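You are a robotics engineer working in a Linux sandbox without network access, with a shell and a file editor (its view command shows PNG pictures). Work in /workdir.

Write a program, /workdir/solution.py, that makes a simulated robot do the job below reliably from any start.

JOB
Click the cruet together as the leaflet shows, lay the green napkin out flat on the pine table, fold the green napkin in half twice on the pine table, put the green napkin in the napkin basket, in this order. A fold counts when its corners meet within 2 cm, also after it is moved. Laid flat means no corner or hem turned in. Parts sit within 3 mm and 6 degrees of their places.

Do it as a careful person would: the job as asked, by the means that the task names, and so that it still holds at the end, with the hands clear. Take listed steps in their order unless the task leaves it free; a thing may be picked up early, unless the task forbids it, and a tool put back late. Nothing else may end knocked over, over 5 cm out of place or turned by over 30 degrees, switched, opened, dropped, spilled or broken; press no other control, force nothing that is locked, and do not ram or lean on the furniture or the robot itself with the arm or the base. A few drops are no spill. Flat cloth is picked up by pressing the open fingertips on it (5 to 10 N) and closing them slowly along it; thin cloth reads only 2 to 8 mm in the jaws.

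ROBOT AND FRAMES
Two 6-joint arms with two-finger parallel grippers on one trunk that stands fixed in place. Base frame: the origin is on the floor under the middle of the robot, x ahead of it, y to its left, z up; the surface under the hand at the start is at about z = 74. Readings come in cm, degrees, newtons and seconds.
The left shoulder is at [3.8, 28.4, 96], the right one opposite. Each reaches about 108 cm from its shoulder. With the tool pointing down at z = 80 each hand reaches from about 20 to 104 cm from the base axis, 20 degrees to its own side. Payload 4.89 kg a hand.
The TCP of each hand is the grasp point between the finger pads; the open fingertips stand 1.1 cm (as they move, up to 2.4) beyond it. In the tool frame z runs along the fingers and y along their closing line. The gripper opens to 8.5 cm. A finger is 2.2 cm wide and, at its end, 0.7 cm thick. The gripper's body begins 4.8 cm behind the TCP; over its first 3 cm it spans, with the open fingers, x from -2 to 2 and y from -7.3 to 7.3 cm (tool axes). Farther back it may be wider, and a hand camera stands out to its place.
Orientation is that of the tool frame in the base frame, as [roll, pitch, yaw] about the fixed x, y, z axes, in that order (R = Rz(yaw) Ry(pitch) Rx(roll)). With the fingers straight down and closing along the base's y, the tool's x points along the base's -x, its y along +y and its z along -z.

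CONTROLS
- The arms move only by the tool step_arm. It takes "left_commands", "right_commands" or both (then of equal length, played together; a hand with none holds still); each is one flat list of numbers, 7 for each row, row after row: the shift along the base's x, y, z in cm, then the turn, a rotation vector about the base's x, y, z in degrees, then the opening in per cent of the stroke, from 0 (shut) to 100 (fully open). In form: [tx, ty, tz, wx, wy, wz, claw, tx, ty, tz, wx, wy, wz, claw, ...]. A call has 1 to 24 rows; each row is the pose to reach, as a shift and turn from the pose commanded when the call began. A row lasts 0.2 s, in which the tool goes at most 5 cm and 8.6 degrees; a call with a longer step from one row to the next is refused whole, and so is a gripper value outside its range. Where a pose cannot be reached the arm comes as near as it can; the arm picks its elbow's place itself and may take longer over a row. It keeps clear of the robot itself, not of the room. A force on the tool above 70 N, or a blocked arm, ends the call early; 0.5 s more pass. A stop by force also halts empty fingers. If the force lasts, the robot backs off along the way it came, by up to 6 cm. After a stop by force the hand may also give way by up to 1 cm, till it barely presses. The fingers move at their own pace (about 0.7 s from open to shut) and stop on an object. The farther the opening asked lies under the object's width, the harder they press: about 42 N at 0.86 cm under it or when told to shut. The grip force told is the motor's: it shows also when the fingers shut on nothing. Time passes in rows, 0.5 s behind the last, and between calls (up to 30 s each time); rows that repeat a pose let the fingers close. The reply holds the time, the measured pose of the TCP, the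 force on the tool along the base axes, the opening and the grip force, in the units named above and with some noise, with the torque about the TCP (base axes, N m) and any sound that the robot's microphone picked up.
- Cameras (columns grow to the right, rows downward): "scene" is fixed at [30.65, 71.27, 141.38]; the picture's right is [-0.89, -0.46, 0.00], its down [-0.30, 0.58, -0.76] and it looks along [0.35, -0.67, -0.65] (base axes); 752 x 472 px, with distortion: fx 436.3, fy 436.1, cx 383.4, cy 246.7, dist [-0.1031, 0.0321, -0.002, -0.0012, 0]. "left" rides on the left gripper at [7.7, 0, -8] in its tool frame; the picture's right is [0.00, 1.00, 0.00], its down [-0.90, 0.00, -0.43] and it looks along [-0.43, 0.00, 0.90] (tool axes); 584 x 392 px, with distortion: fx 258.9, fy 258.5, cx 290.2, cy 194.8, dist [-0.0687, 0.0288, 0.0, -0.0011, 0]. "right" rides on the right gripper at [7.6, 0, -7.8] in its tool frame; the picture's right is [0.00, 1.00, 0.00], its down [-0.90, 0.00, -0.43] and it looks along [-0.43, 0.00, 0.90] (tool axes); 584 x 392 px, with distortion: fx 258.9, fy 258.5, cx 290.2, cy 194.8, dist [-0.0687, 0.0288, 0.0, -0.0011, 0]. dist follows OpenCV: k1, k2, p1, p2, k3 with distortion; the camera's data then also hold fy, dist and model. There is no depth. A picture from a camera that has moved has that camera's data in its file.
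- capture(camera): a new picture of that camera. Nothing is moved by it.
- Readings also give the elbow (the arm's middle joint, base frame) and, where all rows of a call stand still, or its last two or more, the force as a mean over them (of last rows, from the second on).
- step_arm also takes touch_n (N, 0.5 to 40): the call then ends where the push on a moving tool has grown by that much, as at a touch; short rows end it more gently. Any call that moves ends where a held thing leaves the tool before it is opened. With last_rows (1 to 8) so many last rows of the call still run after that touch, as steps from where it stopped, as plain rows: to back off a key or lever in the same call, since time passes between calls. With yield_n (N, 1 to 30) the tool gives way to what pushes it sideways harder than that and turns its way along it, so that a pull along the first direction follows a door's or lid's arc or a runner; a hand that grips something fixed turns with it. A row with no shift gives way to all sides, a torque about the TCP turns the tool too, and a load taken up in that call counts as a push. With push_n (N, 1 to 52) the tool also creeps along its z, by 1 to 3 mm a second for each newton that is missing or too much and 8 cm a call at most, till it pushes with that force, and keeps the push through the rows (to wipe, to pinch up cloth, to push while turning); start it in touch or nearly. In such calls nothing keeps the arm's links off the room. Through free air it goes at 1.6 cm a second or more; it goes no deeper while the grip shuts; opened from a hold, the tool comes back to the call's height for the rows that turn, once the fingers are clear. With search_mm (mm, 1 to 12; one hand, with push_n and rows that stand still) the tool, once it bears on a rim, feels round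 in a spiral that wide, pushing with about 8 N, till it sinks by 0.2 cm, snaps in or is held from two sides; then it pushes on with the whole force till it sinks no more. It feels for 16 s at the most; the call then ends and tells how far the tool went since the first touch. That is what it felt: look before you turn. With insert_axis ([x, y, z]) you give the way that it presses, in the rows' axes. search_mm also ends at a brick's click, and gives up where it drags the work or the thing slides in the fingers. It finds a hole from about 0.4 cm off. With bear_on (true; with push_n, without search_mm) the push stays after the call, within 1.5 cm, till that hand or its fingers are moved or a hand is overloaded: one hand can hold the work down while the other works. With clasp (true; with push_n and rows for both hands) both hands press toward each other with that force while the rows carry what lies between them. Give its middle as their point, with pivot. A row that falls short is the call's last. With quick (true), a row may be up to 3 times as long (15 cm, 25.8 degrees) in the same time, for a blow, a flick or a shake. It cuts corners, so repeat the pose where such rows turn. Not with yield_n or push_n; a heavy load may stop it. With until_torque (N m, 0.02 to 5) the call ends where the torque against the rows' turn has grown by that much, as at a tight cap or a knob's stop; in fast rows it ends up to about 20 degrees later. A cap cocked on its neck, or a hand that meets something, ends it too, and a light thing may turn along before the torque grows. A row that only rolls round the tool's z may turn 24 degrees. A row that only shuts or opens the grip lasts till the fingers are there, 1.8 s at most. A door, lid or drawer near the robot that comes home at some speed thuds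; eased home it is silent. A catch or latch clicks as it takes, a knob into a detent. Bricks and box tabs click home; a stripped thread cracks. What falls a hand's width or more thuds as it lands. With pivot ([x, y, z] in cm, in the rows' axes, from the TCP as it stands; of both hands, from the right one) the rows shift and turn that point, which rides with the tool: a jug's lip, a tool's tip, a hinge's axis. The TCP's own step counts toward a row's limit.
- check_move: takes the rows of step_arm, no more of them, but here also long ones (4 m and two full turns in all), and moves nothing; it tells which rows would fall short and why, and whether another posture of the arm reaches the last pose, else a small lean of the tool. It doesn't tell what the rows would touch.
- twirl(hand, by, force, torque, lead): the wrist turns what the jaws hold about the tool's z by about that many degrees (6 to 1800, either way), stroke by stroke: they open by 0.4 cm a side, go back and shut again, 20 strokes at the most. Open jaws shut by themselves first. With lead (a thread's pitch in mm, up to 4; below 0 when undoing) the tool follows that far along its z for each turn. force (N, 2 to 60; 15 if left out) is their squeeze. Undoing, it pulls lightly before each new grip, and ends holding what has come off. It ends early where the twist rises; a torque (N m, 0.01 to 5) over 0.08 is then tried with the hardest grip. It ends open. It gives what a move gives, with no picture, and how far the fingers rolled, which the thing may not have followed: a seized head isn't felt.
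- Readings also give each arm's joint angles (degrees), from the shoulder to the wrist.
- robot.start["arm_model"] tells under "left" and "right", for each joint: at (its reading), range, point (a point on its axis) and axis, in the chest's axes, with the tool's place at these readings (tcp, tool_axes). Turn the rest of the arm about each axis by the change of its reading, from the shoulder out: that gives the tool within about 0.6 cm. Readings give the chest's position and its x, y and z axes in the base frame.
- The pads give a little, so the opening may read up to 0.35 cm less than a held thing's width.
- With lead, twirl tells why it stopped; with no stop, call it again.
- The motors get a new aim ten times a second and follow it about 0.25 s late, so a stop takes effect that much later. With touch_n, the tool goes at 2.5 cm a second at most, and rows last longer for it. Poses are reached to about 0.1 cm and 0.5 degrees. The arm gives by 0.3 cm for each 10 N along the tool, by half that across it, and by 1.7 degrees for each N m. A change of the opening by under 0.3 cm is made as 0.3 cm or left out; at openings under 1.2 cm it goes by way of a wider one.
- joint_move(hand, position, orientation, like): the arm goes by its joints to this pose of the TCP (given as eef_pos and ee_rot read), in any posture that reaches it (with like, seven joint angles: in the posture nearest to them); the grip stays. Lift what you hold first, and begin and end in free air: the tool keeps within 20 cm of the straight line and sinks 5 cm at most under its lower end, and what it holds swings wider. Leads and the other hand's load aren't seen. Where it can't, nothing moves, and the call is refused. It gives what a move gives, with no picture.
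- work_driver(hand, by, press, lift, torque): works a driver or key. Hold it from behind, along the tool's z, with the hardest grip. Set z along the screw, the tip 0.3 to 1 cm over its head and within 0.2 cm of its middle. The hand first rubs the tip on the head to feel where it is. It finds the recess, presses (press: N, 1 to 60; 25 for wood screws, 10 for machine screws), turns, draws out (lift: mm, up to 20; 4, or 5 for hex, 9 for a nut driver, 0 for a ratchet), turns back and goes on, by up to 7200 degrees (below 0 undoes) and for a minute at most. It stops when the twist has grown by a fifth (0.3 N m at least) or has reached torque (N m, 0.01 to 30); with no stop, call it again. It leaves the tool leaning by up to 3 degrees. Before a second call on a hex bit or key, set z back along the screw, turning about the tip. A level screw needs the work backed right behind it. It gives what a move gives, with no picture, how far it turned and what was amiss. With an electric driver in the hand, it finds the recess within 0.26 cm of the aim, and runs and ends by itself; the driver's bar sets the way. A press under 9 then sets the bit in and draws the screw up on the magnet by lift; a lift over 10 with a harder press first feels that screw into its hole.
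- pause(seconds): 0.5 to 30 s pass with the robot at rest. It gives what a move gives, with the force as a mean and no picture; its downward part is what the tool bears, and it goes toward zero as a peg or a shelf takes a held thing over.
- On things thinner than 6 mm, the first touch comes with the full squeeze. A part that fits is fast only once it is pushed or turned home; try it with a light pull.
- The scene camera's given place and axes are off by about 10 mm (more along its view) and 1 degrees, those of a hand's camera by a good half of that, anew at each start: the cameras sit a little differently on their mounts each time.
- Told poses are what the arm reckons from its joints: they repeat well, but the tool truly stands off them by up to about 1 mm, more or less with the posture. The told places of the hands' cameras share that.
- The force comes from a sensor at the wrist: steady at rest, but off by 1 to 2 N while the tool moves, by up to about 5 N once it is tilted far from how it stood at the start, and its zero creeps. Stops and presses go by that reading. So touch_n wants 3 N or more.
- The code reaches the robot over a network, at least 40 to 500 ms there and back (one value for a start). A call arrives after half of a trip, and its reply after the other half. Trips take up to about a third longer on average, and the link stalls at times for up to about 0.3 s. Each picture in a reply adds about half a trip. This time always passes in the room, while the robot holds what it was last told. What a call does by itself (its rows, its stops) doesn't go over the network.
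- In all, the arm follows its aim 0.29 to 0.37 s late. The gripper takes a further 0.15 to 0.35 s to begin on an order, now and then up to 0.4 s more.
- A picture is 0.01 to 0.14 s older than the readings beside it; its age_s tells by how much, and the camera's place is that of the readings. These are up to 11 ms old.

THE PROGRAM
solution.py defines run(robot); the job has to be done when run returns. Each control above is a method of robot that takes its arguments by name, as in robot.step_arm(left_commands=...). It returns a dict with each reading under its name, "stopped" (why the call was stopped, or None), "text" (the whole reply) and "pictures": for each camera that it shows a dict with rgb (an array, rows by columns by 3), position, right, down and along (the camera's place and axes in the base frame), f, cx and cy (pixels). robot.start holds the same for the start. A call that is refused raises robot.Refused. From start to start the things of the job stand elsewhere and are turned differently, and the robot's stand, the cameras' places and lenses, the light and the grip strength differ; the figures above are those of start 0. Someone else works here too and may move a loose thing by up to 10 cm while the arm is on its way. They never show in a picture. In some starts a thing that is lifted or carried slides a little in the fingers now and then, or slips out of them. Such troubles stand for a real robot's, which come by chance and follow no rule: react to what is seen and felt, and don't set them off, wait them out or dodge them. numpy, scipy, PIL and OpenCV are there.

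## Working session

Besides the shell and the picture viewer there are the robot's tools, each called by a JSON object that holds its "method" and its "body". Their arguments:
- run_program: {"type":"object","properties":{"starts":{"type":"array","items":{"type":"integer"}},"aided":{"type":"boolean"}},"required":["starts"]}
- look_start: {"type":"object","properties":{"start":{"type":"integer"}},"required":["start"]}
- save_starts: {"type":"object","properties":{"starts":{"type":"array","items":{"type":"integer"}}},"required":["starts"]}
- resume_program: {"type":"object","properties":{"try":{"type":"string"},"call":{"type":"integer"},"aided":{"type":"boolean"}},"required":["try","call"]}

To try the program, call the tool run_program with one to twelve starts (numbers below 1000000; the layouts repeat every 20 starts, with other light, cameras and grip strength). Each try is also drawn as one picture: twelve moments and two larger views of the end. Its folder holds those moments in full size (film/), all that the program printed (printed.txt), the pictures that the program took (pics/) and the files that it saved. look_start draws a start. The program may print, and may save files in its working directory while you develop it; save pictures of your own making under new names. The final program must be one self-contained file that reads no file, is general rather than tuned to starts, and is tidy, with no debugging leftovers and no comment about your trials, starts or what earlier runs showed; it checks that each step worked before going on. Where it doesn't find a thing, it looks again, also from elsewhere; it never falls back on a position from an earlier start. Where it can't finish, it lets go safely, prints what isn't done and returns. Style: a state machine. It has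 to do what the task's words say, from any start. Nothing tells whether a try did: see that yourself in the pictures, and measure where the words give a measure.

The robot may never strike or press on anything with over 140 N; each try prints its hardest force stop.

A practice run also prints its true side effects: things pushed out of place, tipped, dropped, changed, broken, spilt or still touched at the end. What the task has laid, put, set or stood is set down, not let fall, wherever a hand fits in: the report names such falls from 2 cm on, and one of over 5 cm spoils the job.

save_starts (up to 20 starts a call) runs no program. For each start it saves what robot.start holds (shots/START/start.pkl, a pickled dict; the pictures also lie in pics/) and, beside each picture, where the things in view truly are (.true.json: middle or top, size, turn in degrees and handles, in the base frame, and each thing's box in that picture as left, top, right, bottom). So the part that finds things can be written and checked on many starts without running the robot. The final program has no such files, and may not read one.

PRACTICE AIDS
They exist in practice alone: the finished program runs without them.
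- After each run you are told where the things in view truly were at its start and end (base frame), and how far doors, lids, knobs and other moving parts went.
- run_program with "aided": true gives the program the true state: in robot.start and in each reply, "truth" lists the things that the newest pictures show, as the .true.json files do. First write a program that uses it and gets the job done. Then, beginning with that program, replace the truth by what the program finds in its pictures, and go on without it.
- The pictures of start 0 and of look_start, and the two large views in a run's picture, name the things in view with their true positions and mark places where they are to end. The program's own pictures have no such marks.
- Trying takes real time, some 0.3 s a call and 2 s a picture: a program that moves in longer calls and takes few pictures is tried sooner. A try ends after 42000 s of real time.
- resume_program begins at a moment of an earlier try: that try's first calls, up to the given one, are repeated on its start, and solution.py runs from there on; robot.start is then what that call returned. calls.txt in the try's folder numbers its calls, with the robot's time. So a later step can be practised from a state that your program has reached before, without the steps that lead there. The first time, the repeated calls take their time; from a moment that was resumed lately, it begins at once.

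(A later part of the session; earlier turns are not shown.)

{"method": "run_program", "body": {"starts": [40,43,44,45,47,48,49,54,55,56,58,59], "aided": true}}

```text
start 40: the program ran to its end; ended at 540 s after 238 calls; force stops 0; side effects: none; picture: runs/023_start40/film.png
truly, at the start (base frame, cm): cruet stand middle [55.7, -12.3, 75.5], turned -4.0 degrees; cruet salt pot middle [63.7, -38.4, 76.9], turned -92.0 degrees; cruet pepper pot middle [63.9, -31.6, 76.9], turned -92.0 degrees; pick holder middle [71.2, -38.7, 77.1], turned -92.0 degrees; cruet handle middle [71.4, -31.9, 80.4], turned -92.0 degrees; white cruet top middle [56.4, -31.3, 75.1], turned -92.0 degrees; black cruet top middle [56.2, -38.1, 75.1], turned -92.0 degrees; green napkin middle [62.0, 8.2, 75.6], its own corners [[72.2, 11.2, 75.0], [68.3, 0.2, 74.1], [66.8, 0.4, 77.2], [47.0, 13.9, 74.1]], 38% lying open; pine table top [87.5, -20.5, 74.0], turned -90.0 degrees; linen basket top [59.5, 32.0, 74.5], turned -92.0 degrees; napkin basket middle [59.5, 32.0, 76.0], turned -92.0 degrees; cruet tray middle [63.8, -35.0, 75.7], turned -92.0 degrees
truly, at the end (base frame, cm): cruet stand middle [65.9, -53.0, 75.5], turned -5.0 degrees; cruet salt pot middle [63.7, -38.4, 76.9], turned -92.0 degrees; cruet pepper pot middle [63.9, -31.6, 76.9], turned -92.0 degrees; pick holder middle [71.2, -38.7, 77.1], turned -92.0 degrees; cruet handle middle [71.4, -31.9, 80.4], turned -92.0 degrees; white cruet top middle [56.4, -31.3, 75.1], turned -92.0 degrees; black cruet top middle [56.2, -38.1, 75.1], turned -92.0 degrees; green napkin middle [65.0, -8.1, 74.4], its own corners [[49.1, -7.8, 74.1], [52.2, 2.2, 74.1], [80.6, 0.1, 74.1], [71.1, -6.7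, 75.2]], 58% lying open; pine table top [87.5, -20.5, 74.0], turned -90.0 degrees; linen basket top [59.5, 32.0, 74.5], turned -92.0 degrees; napkin basket middle [59.5, 32.0, 76.0], turned -92.0 degrees; cruet tray middle [63.8, -35.0, 75.7], turned -92.0 degrees
Not done: fold it once; fold it again; put it in the basket

start 43: the program ran to its end; ended at 552 s after 258 calls; force stops 0; side effects: none; picture: runs/023_start43/film.png
truly, at the start (base frame, cm): cruet stand middle [53.6, -14.8, 75.5], turned 118.0 degrees; cruet salt pot middle [53.5, -38.4, 76.9], turned -83.0 degrees; cruet pepper pot middle [52.6, -31.6, 76.9], turned -83.0 degrees; pick holder middle [60.9, -37.5, 77.1], turned -83.0 degrees; cruet handle middle [60.1, -30.7, 80.4], turned -83.0 degrees; white cruet top middle [45.2, -32.5, 75.1], turned -83.0 degrees; black cruet top middle [46.0, -39.3, 75.1], turned -83.0 degrees; green napkin middle [52.0, 8.2, 75.6], its own corners [[62.2, 11.2, 75.0], [58.3, 0.2, 74.1], [56.8, 0.4, 77.2], [37.0, 13.9, 74.1]], 38% lying open; pine table top [77.5, -20.5, 74.0], turned -90.0 degrees; linen basket top [51.7, 32.5, 74.5], turned -90.0 degrees; cruet tray middle [53.1, -35.0, 75.7], turned -83.0 degrees; napkin basket middle [51.7, 32.5, 76.0], turned -90.0 degrees
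truly, at the end (base frame, cm): cruet stand middle [55.0, -53.7, 75.5], turned 119.0 degrees; cruet salt pot middle [53.5, -38.4, 76.9], turned -83.0 degrees; cruet pepper pot middle [52.6, -31.6, 76.9], turned -83.0 degrees; pick holder middle [60.9, -37.5, 77.1], turned -83.0 degrees; cruet handle middle [60.1, -30.7, 80.4], turned -83.0 degrees; white cruet top middle [45.2, -32.5, 75.1], turned -83.0 degrees; black cruet top middle [46.0, -39.3, 75.1], turned -83.0 degrees; green napkin middle [67.1, 9.2, 75.0], its own corners [[51.4, 0.6, 74.1], [77.5, -1.0, 74.7], [65.4, 22.3, 74.1], [58.8, 10.8, 74.8]], 42% lying open; pine table top [77.5, -20.5, 74.0], turned -90.0 degrees; linen basket top [51.7, 32.5, 74.5], turned -90.0 degrees; cruet tray middle [53.1, -35.0, 75.7], turned -83.0 degrees; napkin basket middle [51.7, 32.5, 76.0], turned -90.0 degrees
Not done: lay the napkin flat; fold it once; fold it again; put it in the basket

start 44: the program ran to its end; ended at 534 s after 248 calls; force stops 2, the hardest at 99 N; side effects: none; picture: runs/023_start44/film.png
truly, at the start (base frame, cm): cruet stand middle [48.1, -23.1, 75.5], turned 33.0 degrees; cruet salt pot middle [49.0, -47.4, 76.9], turned -89.0 degrees; cruet pepper pot middle [48.9, -40.6, 76.9], turned -89.0 degrees; pick holder middle [56.5, -47.2, 77.1], turned -89.0 degrees; cruet handle middle [56.4, -40.5, 80.4], turned -89.0 degrees; white cruet top middle [41.4, -40.7, 75.1], turned -89.0 degrees; black cruet top middle [41.5, -47.5, 75.1], turned -89.0 degrees; green napkin middle [47.0, -1.8, 75.6], its own corners [[57.2, 1.2, 75.0], [53.3, -9.8, 74.1], [51.8, -9.6, 77.2], [32.0, 3.9, 74.1]], 38% lying open; pine table top [72.5, -30.5, 74.0], turned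 -90.0 degrees; linen basket top [46.7, 22.5, 74.5], turned -90.0 degrees; cruet tray middle [49.0, -44.0, 75.7], turned -89.0 degrees; napkin basket middle [46.7, 22.5, 76.0], turned -90.0 degrees
truly, at the end (base frame, cm): cruet stand middle [50.9, -61.7, 75.5], turned 33.0 degrees; cruet salt pot middle [49.0, -47.4, 76.9], turned -89.0 degrees; cruet pepper pot middle [48.9, -40.6, 76.9], turned -89.0 degrees; pick holder middle [56.5, -47.2, 77.1], turned -89.0 degrees; cruet handle middle [56.4, -40.5, 80.4], turned -89.0 degrees; white cruet top middle [41.4, -40.7, 75.1], turned -89.0 degrees; black cruet top middle [41.5, -47.5, 75.1], turned -89.0 degrees; green napkin middle [43.5, -5.0, 75.2], its own corners [[45.7, -6.6, 74.4], [51.1, -14.5, 74.1], [30.8, -14.7, 74.1], [36.1, 7.8, 74.1]], 53% lying open; pine table top [72.5, -30.5, 74.0], turned -90.0 degrees; linen basket top [46.7, 22.5, 74.5], turned -90.0 degrees; cruet tray middle [49.0, -44.0, 75.7], turned -89.0 degrees; napkin basket middle [46.7, 22.5, 76.0], turned -90.0 degrees
Not done: lay the napkin flat; fold it once; fold it again; put it in the basket

start 45: the program ran to its end; ended at 544 s after 254 calls; force stops 0; side effects: none; picture: runs/023_start45/film.png
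truly, at the start (base frame, cm): cruet stand middle [51.5, -12.9, 75.5], turned 92.0 degrees; cruet salt pot middle [51.7, -37.5, 76.9], turned -83.0 degrees; cruet pepper pot middle [50.8, -30.8, 76.9], turned -83.0 degrees; pick holder middle [59.1, -36.5, 77.1], turned -83.0 degrees; cruet handle middle [58.3, -29.8, 80.4], turned -83.0 degrees; white cruet top middle [43.4, -31.7, 75.1], turned -83.0 degrees; black cruet top middle [44.3, -38.5, 75.1], turned -83.0 degrees; green napkin middle [52.0, 8.2, 75.6], its own corners [[62.2, 11.2, 75.0], [58.3, 0.2, 74.1], [56.8, 0.4, 77.2], [37.0, 13.9, 74.1]], 38% lying open; pine table top [77.5, -20.5, 74.0], turned -90.0 degrees; linen basket top [51.0, 31.4, 74.5], turned -88.0 degrees; cruet tray middle [51.3, -34.1, 75.7], turned -83.0 degrees; napkin basket middle [51.0, 31.4, 76.0], turned -88.0 degrees
truly, at the end (base frame, cm): cruet stand middle [53.1, -52.9, 75.5], turned 92.0 degrees; cruet salt pot middle [51.7, -37.5, 76.9], turned -83.0 degrees; cruet pepper pot middle [50.8, -30.8, 76.9], turned -83.0 degrees; pick holder middle [59.1, -36.5, 77.1], turned -83.0 degrees; cruet handle middle [58.3, -29.8, 80.4], turned -83.0 degrees; white cruet top middle [43.4, -31.7, 75.1], turned -83.0 degrees; black cruet top middle [44.3, -38.5, 75.1], turned -83.0 degrees; green napkin middle [65.2, 0.1, 74.6], its own corners [[73.2, -11.9, 74.1], [65.0, 10.7, 75.8], [53.1, 0.5, 74.2], [58.2, -14.0, 75.2]], 52% lying open; pine table top [77.5, -20.5, 74.0], turned -90.0 degrees; linen basket top [51.0, 31.4, 74.5], turned -88.0 degrees; cruet tray middle [51.3, -34.1, 75.7], turned -83.0 degrees; napkin basket middle [51.0, 31.4, 76.0], turned -88.0 degrees
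Not done: lay the napkin flat; fold it once; fold it again; put it in the basket

start 47: the program ran to its end; ended at 560 s after 260 calls; force stops 0; side effects: none; picture: runs/023_start47/film.png
truly, at the start (base frame, cm): cruet stand middle [52.7, -24.6, 75.5], turned 107.0 degrees; cruet salt pot middle [48.5, -47.9, 76.9], turned -90.0 degrees; cruet pepper pot middle [48.5, -41.1, 76.9], turned -90.0 degrees; pick holder middle [56.0, -47.9, 77.1], turned -90.0 degrees; cruet handle middle [56.0, -41.1, 80.4], turned -90.0 degrees; white cruet top middle [41.0, -41.1, 75.1], turned -90.0 degrees; black cruet top middle [41.0, -47.9, 75.1], turned -90.0 degrees; green napkin middle [47.0, -1.8, 75.6], its own corners [[57.2, 1.2, 75.0], [53.3, -9.8, 74.1], [51.8, -9.6, 77.2], [32.0, 3.9, 74.1]], 38% lying open; pine table top [72.5, -30.5, 74.0], turned -90.0 degrees; linen basket top [45.7, 21.5, 74.5], turned -93.0 degrees; cruet tray middle [48.5, -44.5, 75.7], turned -90.0 degrees; napkin basket middle [45.7, 21.5, 76.0], turned -93.0 degrees
truly, at the end (base frame, cm): cruet stand middle [50.6, -61.9, 75.5], turned 108.0 degrees; cruet salt pot middle [48.5, -47.9, 76.9], turned -90.0 degrees; cruet pepper pot middle [48.5, -41.1, 76.9], turned -90.0 degrees; pick holder middle [56.0, -47.9, 77.1], turned -90.0 degrees; cruet handle middle [56.0, -41.1, 80.4], turned -90.0 degrees; white cruet top middle [41.0, -41.1, 75.1], turned -90.0 degrees; black cruet top middle [41.0, -47.9, 75.1], turned -90.0 degrees; green napkin middle [47.9, -11.0, 74.2], its own corners [[33.7, -26.4, 74.1], [33.7, 3.3, 74.1], [61.0, 3.3, 75.0], [62.6, -24.7, 75.0]], 98% lying open; pine table top [72.5, -30.5, 74.0], turned -90.0 degrees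; linen basket top [45.7, 21.5, 74.5], turned -93.0 degrees; cruet tray middle [48.5, -44.5, 75.7], turned -90.0 degrees; napkin basket middle [45.7, 21.5, 76.0], turned -93.0 degrees
Not done: lay the napkin flat; fold it once; fold it again; put it in the basket

start 48: the program ran to its end; ended at 526 s after 224 calls; force stops 0; side effects: none; picture: runs/023_start48/film.png
truly, at the start (base frame, cm): cruet stand middle [68.4, -31.5, 75.5], turned -114.0 degrees; cruet salt pot middle [66.8, -52.0, 76.9], turned -88.0 degrees; cruet pepper pot middle [66.6, -45.2, 76.9], turned -88.0 degrees; pick holder middle [74.3, -51.7, 77.1], turned -88.0 degrees; cruet handle middle [74.1, -44.9, 80.4], turned -88.0 degrees; white cruet top middle [59.1, -45.4, 75.1], turned -88.0 degrees; black cruet top middle [59.3, -52.2, 75.1], turned -88.0 degrees; green napkin middle [67.0, -6.8, 75.6], its own corners [[77.2, -3.8, 75.0], [73.3, -14.8, 74.1], [71.8, -14.6, 77.2], [52.0, -1.1, 74.1]], 38% lying open; pine table top [92.5, -35.5, 74.0], turned -90.0 degrees; linen basket top [66.7, 17.5, 74.5], turned -90.0 degrees; cruet tray middle [66.7, -48.6, 75.7], turned -88.0 degrees; napkin basket middle [66.7, 17.5, 76.0], turned -90.0 degrees
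truly, at the end (base frame, cm): cruet stand middle [68.7, -66.3, 75.5], turned -114.0 degrees; cruet salt pot middle [66.8, -52.0, 76.9], turned -88.0 degrees; cruet pepper pot middle [66.6, -45.2, 76.9], turned -88.0 degrees; pick holder middle [74.3, -51.7, 77.1], turned -88.0 degrees; cruet handle middle [74.1, -44.9, 80.4], turned -88.0 degrees; white cruet top middle [59.1, -45.4, 75.1], turned -88.0 degrees; black cruet top middle [59.3, -52.2, 75.1], turned -88.0 degrees; green napkin middle [80.8, -17.8, 75.4], its own corners [[72.5, -20.9, 75.1], [79.1, -16.8, 74.0], [72.2, -19.1, 74.6], [71.4, -21.5, 74.5]], 21% lying open; pine table top [92.5, -35.5, 74.0], turned -90.0 degrees; linen basket top [66.7, 17.7, 74.5], turned -90.0 degrees; cruet tray middle [66.7, -48.6, 75.7], turned -88.0 degrees
Not done: lay the napkin flat; fold it once; fold it again; put it in the basket

start 49: the program ran to its end; ended at 533 s after 245 calls; force stops 0; side effects: none; picture: runs/023_start49/film.png
truly, at the start (base frame, cm): cruet stand middle [55.4, -27.5, 75.5], turned -48.0 degrees; cruet salt pot middle [54.4, -53.7, 76.9], turned -82.0 degrees; cruet pepper pot middle [53.4, -47.0, 76.9], turned -82.0 degrees; pick holder middle [61.9, -52.7, 77.1], turned -82.0 degrees; cruet handle middle [60.9, -45.9, 80.4], turned -82.0 degrees; white cruet top middle [46.0, -48.1, 75.1], turned -82.0 degrees; black cruet top middle [47.0, -54.8, 75.1], turned -82.0 degrees; green napkin middle [52.0, -6.8, 75.6], its own corners [[62.2, -3.8, 75.0], [58.3, -14.8, 74.1], [56.8, -14.6, 77.2], [37.0, -1.1, 74.1]], 38% lying open; pine table top [77.5, -35.5, 74.0], turned -90.0 degrees; linen basket top [49.2, 16.3, 74.5], turned -90.0 degrees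; napkin basket middle [49.2, 16.3, 76.0], turned -90.0 degrees; cruet tray middle [53.9, -50.4, 75.7], turned -82.0 degrees
truly, at the end (base frame, cm): cruet stand middle [56.0, -69.2, 75.5], turned -48.0 degrees; cruet salt pot middle [54.4, -53.7, 76.9], turned -82.0 degrees; cruet pepper pot middle [53.4, -47.0, 76.9], turned -82.0 degrees; pick holder middle [61.9, -52.7, 77.1], turned -82.0 degrees; cruet handle middle [60.9, -45.9, 80.4], turned -82.0 degrees; white cruet top middle [46.0, -48.1, 75.1], turned -82.0 degrees; black cruet top middle [47.0, -54.8, 75.1], turned -82.0 degrees; green napkin middle [58.2, -17.0, 74.1], its own corners [[72.0, -2.0, 74.1], [72.6, -30.7, 74.1], [44.8, -32.6, 74.1], [42.9, -3.5, 74.1]], 97% lying open; pine table top [77.5, -35.5, 74.0], turned -90.0 degrees; linen basket top [49.2, 16.3, 74.5], turned -90.0 degrees; cruet tray middle [53.9, -50.4, 75.7], turned -82.0 degrees
Not done: lay the napkin flat; fold it once; fold it again; put it in the basket

start 54: the program ran to its end; ended at 531 s after 238 calls; force stops 0; side effects: none; picture: runs/023_start54/film.png
truly, at the start (base frame, cm): cruet stand middle [53.1, -11.8, 75.5], turned -20.0 degrees; cruet salt pot middle [51.0, -38.3, 76.9], turned -93.0 degrees; cruet pepper pot middle [51.3, -31.5, 76.9], turned -93.0 degrees; pick holder middle [58.5, -38.7, 77.1], turned -93.0 degrees; cruet handle middle [58.8, -31.9, 80.4], turned -93.0 degrees; white cruet top middle [43.8, -31.1, 75.1], turned -93.0 degrees; black cruet top middle [43.5, -37.9, 75.1], turned -93.0 degrees; green napkin middle [52.0, 8.2, 75.6], its own corners [[62.2, 11.2, 75.0], [58.3, 0.2, 74.1], [56.8, 0.4, 77.2], [37.0, 13.9, 74.1]], 38% lying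 open; pine table top [77.5, -20.5, 74.0], turned -90.0 degrees; linen basket top [50.9, 30.6, 74.5], turned -90.0 degrees; cruet tray middle [51.1, -34.9, 75.7], turned -93.0 degrees; napkin basket middle [50.9, 30.6, 76.0], turned -90.0 degrees
truly, at the end (base frame, cm): cruet stand middle [53.0, -53.1, 75.5], turned -20.0 degrees; cruet salt pot middle [51.0, -38.3, 76.9], turned -93.0 degrees; cruet pepper pot middle [51.3, -31.5, 76.9], turned -93.0 degrees; pick holder middle [58.5, -38.7, 77.1], turned -93.0 degrees; cruet handle middle [58.8, -31.9, 80.4], turned -93.0 degrees; white cruet top middle [43.8, -31.1, 75.1], turned -93.0 degrees; black cruet top middle [43.5, -37.9, 75.1], turned -93.0 degrees; green napkin middle [59.5, -3.0, 75.0], its own corners [[50.5, -5.5, 74.1], [51.4, 0.6, 74.1], [62.8, 1.3, 74.3], [65.2, -10.7, 75.1]], 48% lying open; pine table top [77.5, -20.5, 74.0], turned -90.0 degrees; linen basket top [50.9, 30.6, 74.5], turned -90.0 degrees; cruet tray middle [51.1, -34.9, 75.7], turned -93.0 degrees; napkin basket middle [50.9, 30.6, 76.0], turned -90.0 degrees
Not done: fold it once; fold it again; put it in the basket

start 55: the program ran to its end; ended at 542 s after 267 calls; force stops 1, the hardest at 83 N; side effects: none; picture: runs/023_start55/film.png
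truly, at the start (base frame, cm): cruet stand middle [56.0, -17.4, 75.5], turned -65.0 degrees; cruet salt pot middle [54.5, -44.2, 76.9], turned -85.0 degrees; cruet pepper pot middle [54.0, -37.4, 76.9], turned -85.0 degrees; pick holder middle [62.0, -43.6, 77.1], turned -85.0 degrees; cruet handle middle [61.4, -36.8, 80.4], turned -85.0 degrees; white cruet top middle [46.5, -38.0, 75.1], turned -85.0 degrees; black cruet top middle [47.0, -44.8, 75.1], turned -85.0 degrees; green napkin middle [52.0, 3.2, 75.6], its own corners [[62.2, 6.2, 75.0], [58.3, -4.8, 74.1], [56.8, -4.6, 77.2], [37.0, 8.9, 74.1]], 38% lying open; pine table top [77.5, -25.5, 74.0], turned -90.0 degrees; linen basket top [50.2, 27.1, 74.5], turned -88.0 degrees; cruet tray middle [54.2, -40.8, 75.7], turned -85.0 degrees; napkin basket middle [50.2, 27.1, 76.0], turned -88.0 degrees
truly, at the end (base frame, cm): cruet stand middle [56.2, -59.0, 75.5], turned -65.0 degrees; cruet salt pot middle [54.5, -44.2, 76.9], turned -85.0 degrees; cruet pepper pot middle [54.0, -37.4, 76.9], turned -85.0 degrees; pick holder middle [62.0, -43.6, 77.1], turned -85.0 degrees; cruet handle middle [61.4, -36.8, 80.4], turned -85.0 degrees; white cruet top middle [46.5, -38.0, 75.1], turned -85.0 degrees; black cruet top middle [47.0, -44.8, 75.1], turned -85.0 degrees; green napkin middle [60.2, -4.7, 75.4], its own corners [[69.2, 7.6, 74.1], [51.7, 1.8, 74.1], [47.0, -7.3, 74.8], [61.9, -5.0, 75.6]], 40% lying open; pine table top [77.5, -25.5, 74.0], turned -90.0 degrees; linen basket top [50.4, 27.8, 74.5], turned -90.0 degrees; cruet tray middle [54.2, -40.8, 75.7], turned -85.0 degrees; napkin basket middle [50.4, 27.8, 76.0], turned -90.0 degrees
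Not done: fold it once; fold it again; put it in the basket

start 56: the program ran to its end; ended at 559 s after 270 calls; force stops 0; side effects: none; picture: runs/023_start56/film.png
truly, at the start (base frame, cm): cruet stand middle [72.5, -22.0, 75.5], turned 60.0 degrees; cruet salt pot middle [67.0, -48.2, 76.9], turned -81.0 degrees; cruet pepper pot middle [66.0, -41.5, 76.9], turned -81.0 degrees; pick holder middle [74.4, -47.1, 77.1], turned -81.0 degrees; cruet handle middle [73.4, -40.4, 80.4], turned -81.0 degrees; white cruet top middle [58.6, -42.6, 75.1], turned -81.0 degrees; black cruet top middle [59.6, -49.3, 75.1], turned -81.0 degrees; green napkin middle [67.0, -1.8, 75.6], its own corners [[77.2, 1.2, 75.0], [73.3, -9.8, 74.1], [71.8, -9.6, 77.2], [52.0, 3.9, 74.1]], 38% lying open; pine table top [92.5, -30.5, 74.0], turned -90.0 degrees; linen basket top [65.5, 18.7, 74.5], turned -87.0 degrees; cruet tray middle [66.5, -44.9, 75.7], turned -81.0 degrees; napkin basket middle [65.5, 18.7, 76.0], turned -87.0 degrees
truly, at the end (base frame, cm): cruet stand middle [68.5, -64.0, 75.5], turned 60.0 degrees; cruet salt pot middle [67.0, -48.2, 76.9], turned -81.0 degrees; cruet pepper pot middle [66.0, -41.5, 76.9], turned -81.0 degrees; pick holder middle [74.4, -47.1, 77.1], turned -81.0 degrees; cruet handle middle [73.4, -40.4, 80.4], turned -81.0 degrees; white cruet top middle [58.6, -42.6, 75.1], turned -81.0 degrees; black cruet top middle [59.6, -49.3, 75.1], turned -81.0 degrees; green napkin middle [68.2, -15.0, 74.2], its own corners [[54.4, -28.0, 74.1], [53.7, -1.6, 75.7], [82.2, -0.1, 74.1], [81.7, -27.7, 74.1]], 95% lying open; pine table top [92.5, -30.5, 74.0], turned -90.0 degrees; linen basket top [65.5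, 18.7, 74.5], turned -87.0 degrees; cruet tray middle [66.5, -44.9, 75.7], turned -81.0 degrees
Not done: lay the napkin flat; fold it once; fold it again; put it in the basket

start 58: the program ran to its end; ended at 559 s after 227 calls; force stops 0; side effects: none; picture: runs/023_start58/film.png
truly, at the start (base frame, cm): cruet stand middle [60.8, -11.3, 75.5], turned 7.0 degrees; cruet salt pot middle [57.0, -32.6, 76.9], turned -91.0 degrees; cruet pepper pot middle [57.2, -25.8, 76.9], turned -91.0 degrees; pick holder middle [64.5, -32.8, 77.1], turned -91.0 degrees; cruet handle middle [64.7, -26.0, 80.4], turned -91.0 degrees; white cruet top middle [49.7, -25.6, 75.1], turned -91.0 degrees; black cruet top middle [49.5, -32.4, 75.1], turned -91.0 degrees; green napkin middle [57.3, 13.2, 75.7], its own corners [[67.3, 16.2, 74.8], [63.3, 5.2, 74.1], [62.0, 6.5, 77.1], [44.3, 13.8, 75.2]], 33% lying open; pine table top [82.5, -15.5, 74.0], turned -90.0 degrees; linen basket top [56.3, 31.3, 74.5], turned -90.0 degrees; napkin basket middle [56.3, 31.3, 76.0], turned -90.0 degrees; cruet tray middle [57.1, -29.2, 75.7], turned -91.0 degrees
truly, at the end (base frame, cm): cruet stand middle [59.2, -46.8, 75.5], turned 7.0 degrees; cruet salt pot middle [57.2, -33.0, 76.9], turned -90.0 degrees; cruet pepper pot middle [57.2, -26.2, 76.9], turned -90.0 degrees; pick holder middle [64.7, -33.0, 77.1], turned -90.0 degrees; cruet handle middle [64.7, -26.2, 80.4], turned -90.0 degrees; white cruet top middle [49.7, -26.1, 75.1], turned -90.0 degrees; black cruet top middle [49.7, -32.9, 75.1], turned -90.0 degrees; green napkin middle [64.1, -3.3, 74.3], its own corners [[80.3, 7.6, 74.1], [73.5, -12.7, 74.1], [47.2, -14.1, 74.4],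 [51.8, 7.3, 74.1]], 83% lying open; pine table top [82.5, -15.5, 74.0], turned -90.0 degrees; linen basket top [56.6, 32.2, 74.5], turned -92.0 degrees; napkin basket middle [56.6, 32.2, 76.0], turned -92.0 degrees; cruet tray middle [57.2, -29.6, 75.7], turned -90.0 degrees
Not done: lay the napkin flat; fold it once; fold it again; put it in the basket

start 59: the program ran to its end; ended at 536 s after 273 calls; force stops 0; side effects: none; picture: runs/023_start59/film.png
truly, at the start (base frame, cm): cruet stand middle [70.8, -18.6, 75.5], turned 46.0 degrees; cruet salt pot middle [68.5, -42.9, 76.9], turned -90.0 degrees; cruet pepper pot middle [68.5, -36.1, 76.9], turned -90.0 degrees; pick holder middle [76.0, -42.9, 77.1], turned -90.0 degrees; cruet handle middle [76.0, -36.1, 80.4], turned -90.0 degrees; white cruet top middle [61.0, -36.1, 75.1], turned -90.0 degrees; black cruet top middle [61.0, -42.9, 75.1], turned -90.0 degrees; green napkin middle [67.0, 3.2, 75.6], its own corners [[77.2, 6.2, 75.0], [73.3, -4.8, 74.1], [71.8, -4.6, 77.2], [52.0, 8.9, 74.1]], 38% lying open; pine table top [92.5, -25.5, 74.0], turned -90.0 degrees; linen basket top [66.7, 27.5, 74.5], turned -90.0 degrees; napkin basket middle [66.7, 27.5, 76.0], turned -90.0 degrees; cruet tray middle [68.5, -39.5, 75.7], turned -90.0 degrees
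truly, at the end (base frame, cm): cruet stand middle [70.5, -57.2, 75.5], turned 46.0 degrees; cruet salt pot middle [68.5, -42.9, 76.9], turned -90.0 degrees; cruet pepper pot middle [68.5, -36.1, 76.9], turned -90.0 degrees; pick holder middle [76.0, -42.9, 77.1], turned -90.0 degrees; cruet handle middle [76.0, -36.1, 80.4], turned -90.0 degrees; white cruet top middle [61.0, -36.1, 75.1], turned -90.0 degrees; black cruet top middle [61.0, -42.9, 75.1], turned -90.0 degrees; green napkin middle [66.6, -0.9, 74.2], its own corners [[82.7, 12.0, 74.1], [79.1, -16.4, 74.7], [50.2, -13.1, 74.1], [56.1, 12.9, 74.1]], 97% lying open; pine table top [92.5, -25.5, 74.0], turned -90.0 degrees; linen basket top [66.7, 27.5, 74.5], turned -90.0 degrees; cruet tray middle [68.5, -39.5, 75.7], turned -90.0 degrees; napkin basket middle [66.7, 27.5, 76.0], turned -90.0 degrees
Not done: lay the napkin flat; fold it once; fold it again; put it in the basket
```

```bash
cd /workdir; ls; ls src tools
```

```text
pics
runs
shots
solution.py
src
start0
tools
v
src:
00_head.py
10_rig.py
20_view.py
30_scene.py
40_cruet.py
50_cloth_vision.py
60_cloth.py
70_napkin.py
90_main.py
dev_base.py
old_60_cloth.txt
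old_70_napkin.txt
x0.py
x1.py
x10.py
x11.py
x12.py
x13.py
x14.py
x15.py
x16.py
x17.py
x18.py
x2.py
x3.py
x4.py
x5.py
x6.py
x7.py
x8.py
x9.py
xb.py
xl.py
xr.py

tools:
build.py
cam.py
clothset.py
crop.py
dev.py
ev.sh
ev2.py
ev3.py
mock.py
mock2.py
mont.py
pin.py
prep.py
seq.py
shots.py
t10.py
t3.py
t4.py
t5.py
t6.py
t7.py
t8.py
t9.py
t_cal.py
t_cal2.py
top.py
tv.py
zoom.py
```

```bash
cd /workdir; cat src/70_napkin.py
```

```text
# ---------------------------------------------------------------- spreading and folding the napkin

AHEAD = np.array([1.0, 0.0])
LEFT = np.array([0.0, 1.0])


class Napkin:
    """Works on the napkin in the lane between the basket and the tray."""

    def __init__(self, rig, edge, basket, tray):
        self.rig, self.hands = rig, Hands(rig)
        self.edge, self.basket, self.tray = edge, basket, tray
        self.chance = np.random.default_rng(0)

    def lane(self, depth):
        """The middle of the lane, so far from the table's edge."""
        left = min(post[0][1] for post in self.basket.posts())
        right = max(post[0][1] for post in self.tray.posts())
        return np.array([self.edge + depth, max((left + right) / 2, left - 22)])

    def room(self, pose, opening):
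        return clearance(pose.pos, yaw_of(pose.rot), opening, self.basket.posts() + self.tray.posts())

    def see(self, target=None, z=TABLE + 0.2):
        """Look at the napkin with both hands, from further places where a part of it is hidden."""
        rig, views = self.rig, []
        target = self.lane(23) if target is None else target
        for shift, spread, distance in ((0, 12, 42), (-6, 20, 46), (6, 8, 46)):
            rig.travel({h: within_reach(h, camera_pose(at(target + [shift, spread * SIDE[h]], TABLE), distance, 0, 10))
                        ._replace(opening=WIDE) for h in HANDS})
            views += [rig.look(h) for h in HANDS]
            sheet = Sheet(target, 50, 0.4)
            patch = sheet.xy[green_patch(views, sheet)]
            if len(patch):
                self.outline = Outline(views, patch.mean(0), z)
                if self.outline.whole:
                    self.basket, self.tray = (find_box(views, box, self.edge, box.centre, 12) or box
                                              for box in (self.basket, self.tray))
                    report(self)  # DEV
                    return self.outline
        raise Trouble('the napkin is not to be found')

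    def in_lane(self):
        points = self.outline.points
        return self.basket.gap(points).min() > -0.5 and self.tray.gap(points).min() > -0.5

    # -- laying flat

    def hem_grips(self):
        """Pinches at both ends of the longest stretch of hem in view, at true corners if there are any,
        and whether the napkin is to be laid away from the robot (1) or toward it (-1)."""
        outline = self.outline
        count, step = len(outline.points), outline.STEP
        corner = outline.cornerness()
        ends = sorted({*np.flatnonzero(corner), *range(0, count, 6)})
        hem, bends = (np.cumsum(np.tile(values, 2)) for values in (outline.hemlike * step, corner))
        luck = self.chance.uniform(0, 2, count)
        choices = []
        for i, j in product(ends, ends):
            last = i + (j - i) % count
            chord, arc = norm(outline.points[i] - outline.points[j]), (last - i) * step
            if chord > 17 and arc < 36:
                score = 0.5 * (hem[last] - hem[i]) + 0.5 * chord - 1.5 * max(arc - SIZE, 0) + luck[i] + luck[j]
                score -= max(arc - 24, 0) * (1 - min(corner[i], corner[j]))
                score += 8 * (corner[i] + corner[j]) - 12 * (bends[last - 14] - bends[i + 14])
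                choices += [(score + 1.5 * sense, sense, i, j) for sense in (1, -1)]
        for score, sense, i, j in sorted(choices, reverse=True)[:300]:
            # The cloth has to trail on the side of the pinches on which it lies, or its hem doubles back.
            pinches = self.hem_pinches([outline.grip_at(j, -1), outline.grip_at(i, 1)][::sense])
            if pinches:
                log('GRIPS', score, corner[i], corner[j], [(p.point - self.lane(0)).round(1).tolist() + [round(p.yaw)] for p in pinches.values()])  # DEV
                return pinches, sense
        return None

    def hem_pinches(self, grips):
        """The pinches for the left and right hand's grips (place and way along the hem), or None if they don't fit."""
        line = grips[0][0] - grips[1][0]
        turn = wrap(bearing(line) - 90)
        twists = [wrap(bearing(-SIDE[h] * way) - bearing(line)) for h, (_, way) in zip(HANDS, grips)]
        if abs(turn) > 105 or norm(line) < 13.4 or max(np.abs(twists)) > 70:
            return None
        pinches = {h: Pinch(np.maximum(point, [self.edge + 1.4 + 2 * abs(way[0]), -np.inf]), turn + twist, VAR['geo'][1],
                            still=way * (norm(line) > 18))
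                   for h, (point, way), twist in zip(HANDS, grips, twists)}
        poses = pinch_poses(pinches, TABLE).values()
        fits = all(self.room(pose, pose.opening) > 0.3 and -pose.rot[2, 2] > np.cos(np.radians(25)) for pose in poses)
        return pinches if fits and hand_gap(*poses) > 0.3 else None

    def stations(self, *places):
        """Stations for the held line across the lane, given by their distance from the table's edge and their height."""
        return [(self.lane(depth), height, 90) for depth, height in places]

    def lay_out(self, pinches, sense):
        """Hang the napkin from its hem and draw it over the table's edge or along the table, which smooths it."""
        hands = self.hands
        log('LAY', VAR['n'], VAR['drag'] if sense > 0 else 'E', VAR['geo'], VAR['rel'])  # DEV
        if not hands.take(pinches):
            return
        if sense > 0:
            hang, draw = ((-3.5, 33), (-3.5, 5)), ((3, 3), (29, 2), (34, 1))
            if VAR['drag'] == 'B': hang, draw = ((-3, 33), (-3, 15)), ((23, 15), (30, 4), (36, 1))  # DEV
        else:
            hang, draw = ((41, 33), (42, 30)), ((40, 25), (27, 11), (14, 3), (3.5, 1))
        rise = [(hands.centre, 4, hands.angle), ((hands.centre + self.lane(18)) / 2, 24, hands.angle), (self.lane(18), 33, 90)]
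        if (hands.lead(rise, speed=18) and hands.stretch(SIZE - 3)
                and hands.lead(self.stations(*hang), speed=16, hold=2) and hands.lead(self.stations(*draw), speed=12)):
            report(self, 'held')  # DEV
            hands.unpinch()
        else:
            self.trail()

    def trail(self):
        """Lay down in the lane whatever the hands still hold."""
        rig, hands = self.rig, self.hands
        held = hands.holding()
        log('TRAIL', held)  # DEV
        free = [h for h in hands.hands if h not in held]
        if free:
            rig.move({h: [Pose(rig.pos(h) + [0, 5 * SIDE[h], 5], None, 3.0)] for h in free})
            rig.park(*free)
        if held:
            hands.find_line()
            angle = 90 if hands.half else hands.angle
            hands.lead([(hands.centre, max(hands.height, 30), hands.angle), (self.lane(11), 32, angle)], speed=18)
            if hands.holding():
                hands.lead([(self.lane(12), 24, angle), (self.lane(30), 3, angle), (self.lane(35), 1, angle)], speed=14)
            hands.let_go(held, 3.0)

    def shake_out(self):
        """Lift the napkin by its top layer so that its folds fall open, and lay it in the lane."""
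        outline = self.outline
        places = outline.sheet.xy[::6, ::6][outline.depth[::6, ::6] > min(3, 0.7 * outline.depth.max())]
        places = places[(np.abs(self.basket.gap(places)) > 5) & (np.abs(self.tray.gap(places)) > 3.5)
                        & (places[:, 0] > self.edge + 2)]
        if not len(places):
            raise Trouble('the napkin lies where no hand can pinch it')
        point = places[self.chance.integers(len(places))]
        floor = TABLE + 0.5 * (self.basket.gap(point) < 0 or self.tray.gap(point) < 0)
        if self.hands.take({self.nearer_hand(point): Pinch(point, 0.0)}, 6, floor):
            self.trail()

    def nearer_hand(self, point):
        return 'left' if point[1] > 0 else 'right'

    def smooth(self, corners):
        """Sweep a fingertip outward just over both hems of these corners, to lay down what stands up there."""
        square = self.outline.fit(SIZE, SIZE)
        for k in corners:
            ways = [unit(square[k] - square[other]) for other in (k - 1, (k + 1) % 4)]
            hand, yaw = self.nearer_hand(square[k]), yaw_closing(sum(ways))
            if self.hands.come_over({hand: Pinch(square[k] - 9 * ways[0], yaw, 0.0)}, TABLE):
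                continue
            path = [reaching(hand, at(square[k] + length * along - 1.3 * beside, TABLE + height), yaw, level=True)
                    for along, beside in (ways, ways[::-1]) for length, height in ((-10, 3.5), (-10, 0.5), (1.5, 0.5), (1.5, 3.5))]
            if min(self.room(pose, 0.0) for pose in path) > 0.3:
                self.rig.move({hand: path}, speed=8)
            self.hands.rise([hand])

    # -- folding

    def fold_once(self):
        """Lift the napkin by its middle line and lay the hanging halves down together, along the lane."""
        hands, corners = self.hands, self.outline.fit(SIZE, SIZE)
        middles = sorted((self.outline.nearest((corners[k] + corners[k - 1]) / 2) for k in range(4)), key=lambda p: -p[1])
        ends = middles[0], middles[-1]
        line = unit(ends[0] - ends[1])
        if not hands.take({h: Pinch(end - 1.6 * SIDE[h] * line, bearing(line) - 90) for h, end in zip(HANDS, ends)}):
            return
        middle = self.lane(19)
        if hands.lead([(hands.centre, 17, hands.angle), (middle + 12 * LEFT, 17, 180)], speed=12, hold=2) and report(self, 'hanging') and hands.lead(
                [(middle + 12 * LEFT, 14, 180), (middle - 5 * LEFT, 1.5, 180), (middle - 11 * LEFT, 1, 180)], speed=10):
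            hands.let_go(HANDS, onward=-VAR['on1'] * LEFT)
        else:
            self.trail()

    def cross_pinches(self, middle, way, width, **options):
        """Pinches that close along `way`, just inside both sides of a band of that width."""
        return {h: Pinch(middle + SIDE[h] * (width / 2 - 1.5) * across(way), bearing(way) - 90 * SIDE[h], **options) for h in HANDS}

    def fold_again(self):
        """Gather both layers across the middle of the strip, lift it there and draw it over the table's edge."""
        hands, strip = self.hands, self.outline.fit(SIZE, SIZE / 2)
        way = heading(wrap(bearing(strip[1] - strip[0]), 180))
        span, force, rise, height, lean, onward = VAR['f2']
        pinches = self.cross_pinches(strip.mean(0), way, self.outline.extent[1], span=abs(span))
        if span < 0: pinches = {h: p._replace(point=p.point + 0.3 * SIDE[h] * across(way), yaw=bearing(way), tilt=-4.5 * SIDE[h] * across(way)) for h, p in pinches.items()}  # DEV
        if not hands.take(pinches, force):
            return
        report(self, 'gathered')  # DEV
        if rise:
            self.rig.shift(HANDS, -0.5 * UP, speed=4)
            hands.regrip(HANDS, rise - 0.3)
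            log('PINCH', {h: self.rig.width(h) for h in HANDS})  # DEV
            hands.find_line()
        if (len(hands.hands) == 2 and hands.lead([(hands.centre, 16, hands.angle), *self.stations((-3.5, 16), (-3.5, 5))], speed=12, hold=2) and report(self, 'hanging')
                and hands.lead(self.stations((3, 3.5), (14, 2.5))) and hands.lead(self.stations((19, height)), -lean * AHEAD, speed=8)):
            report(self, 'laid')  # DEV
            hands.let_go(HANDS, 2.5, onward * AHEAD)
        else:
            self.trail()

    def stow(self):
        """Take the folded napkin at its crease and draw it over the rim into the basket."""
        hands, square = self.hands, self.outline.fit(SIZE / 2, SIZE / 2)
        crease = max(((square[k] + square[k - 1]) / 2 for k in range(4)), key=lambda point: point[0])
        way = unit(crease - square.mean(0))
        outer, span, tilt, height, onward = VAR['stow']
        width = np.ptp(self.outline.points[np.abs((self.outline.points - square.mean(0)) @ way) < 4] @ across(way))
        if not hands.take(self.cross_pinches(self.outline.nearest(crease) + (outer - span / 2) * way, way, width,
                                             span=span, tilt=-tilt * way), 6, TABLE + 0.6):
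            return
        report(self, 'gathered')  # DEV
        angle = 90 + wrap(self.basket.yaw, 90)
        way, centre = heading(angle - 90), self.basket.centre
        if not hands.lead([(hands.centre - 4 * way, 8, hands.angle), (hands.centre - 6 * way, 22, hands.angle), (centre - 6 * way, 22, angle)], speed=12, hold=2):
            return self.trail()
        for h in HANDS: self.rig.look(h)  # DEV
        report(self, 'hanging')  # DEV
        if hands.lead([(centre + depth * way, level, angle) for depth, level in ((-13, 22), (-13, 13), (-6, 7), (2, 5), (6, height))], speed=8):
            report(self, 'laid')  # DEV
            hands.let_go(HANDS, 2.0, onward * way)
        else:
            self.trail()


def report(n, tag=None):  # DEV
    if tag and TRUTH: n.rig.note(n.rig.robot.capture(camera='scene')); log('   pic', n.rig.robot._n, 'scene')  # DEV
    t = TRUTH.get('green napkin')  # DEV
    if t:  # DEV
        c = np.array(t['own_corners']); d = sorted(round(norm(p - q), 1) for p, q in combinations(c, 2))  # DEV
        log('NAP', tag or 'seen', (c - at(n.lane(0), TABLE)).round(1), 'top', round(t.get('top_z', 0) - 74, 1), 'open', t.get('lies_open'), 'd', d, 'lane', n.lane(0))  # DEV
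    return True  # DEV
VAR = dict(n=0, rel=1, drag='A', geo=(3.2, 4.5), on1=0, f2=(7, 8, 1.5, 1.1, 0, 0), stow=(1, 5, 8, 1.8, 0))  # DEV
```

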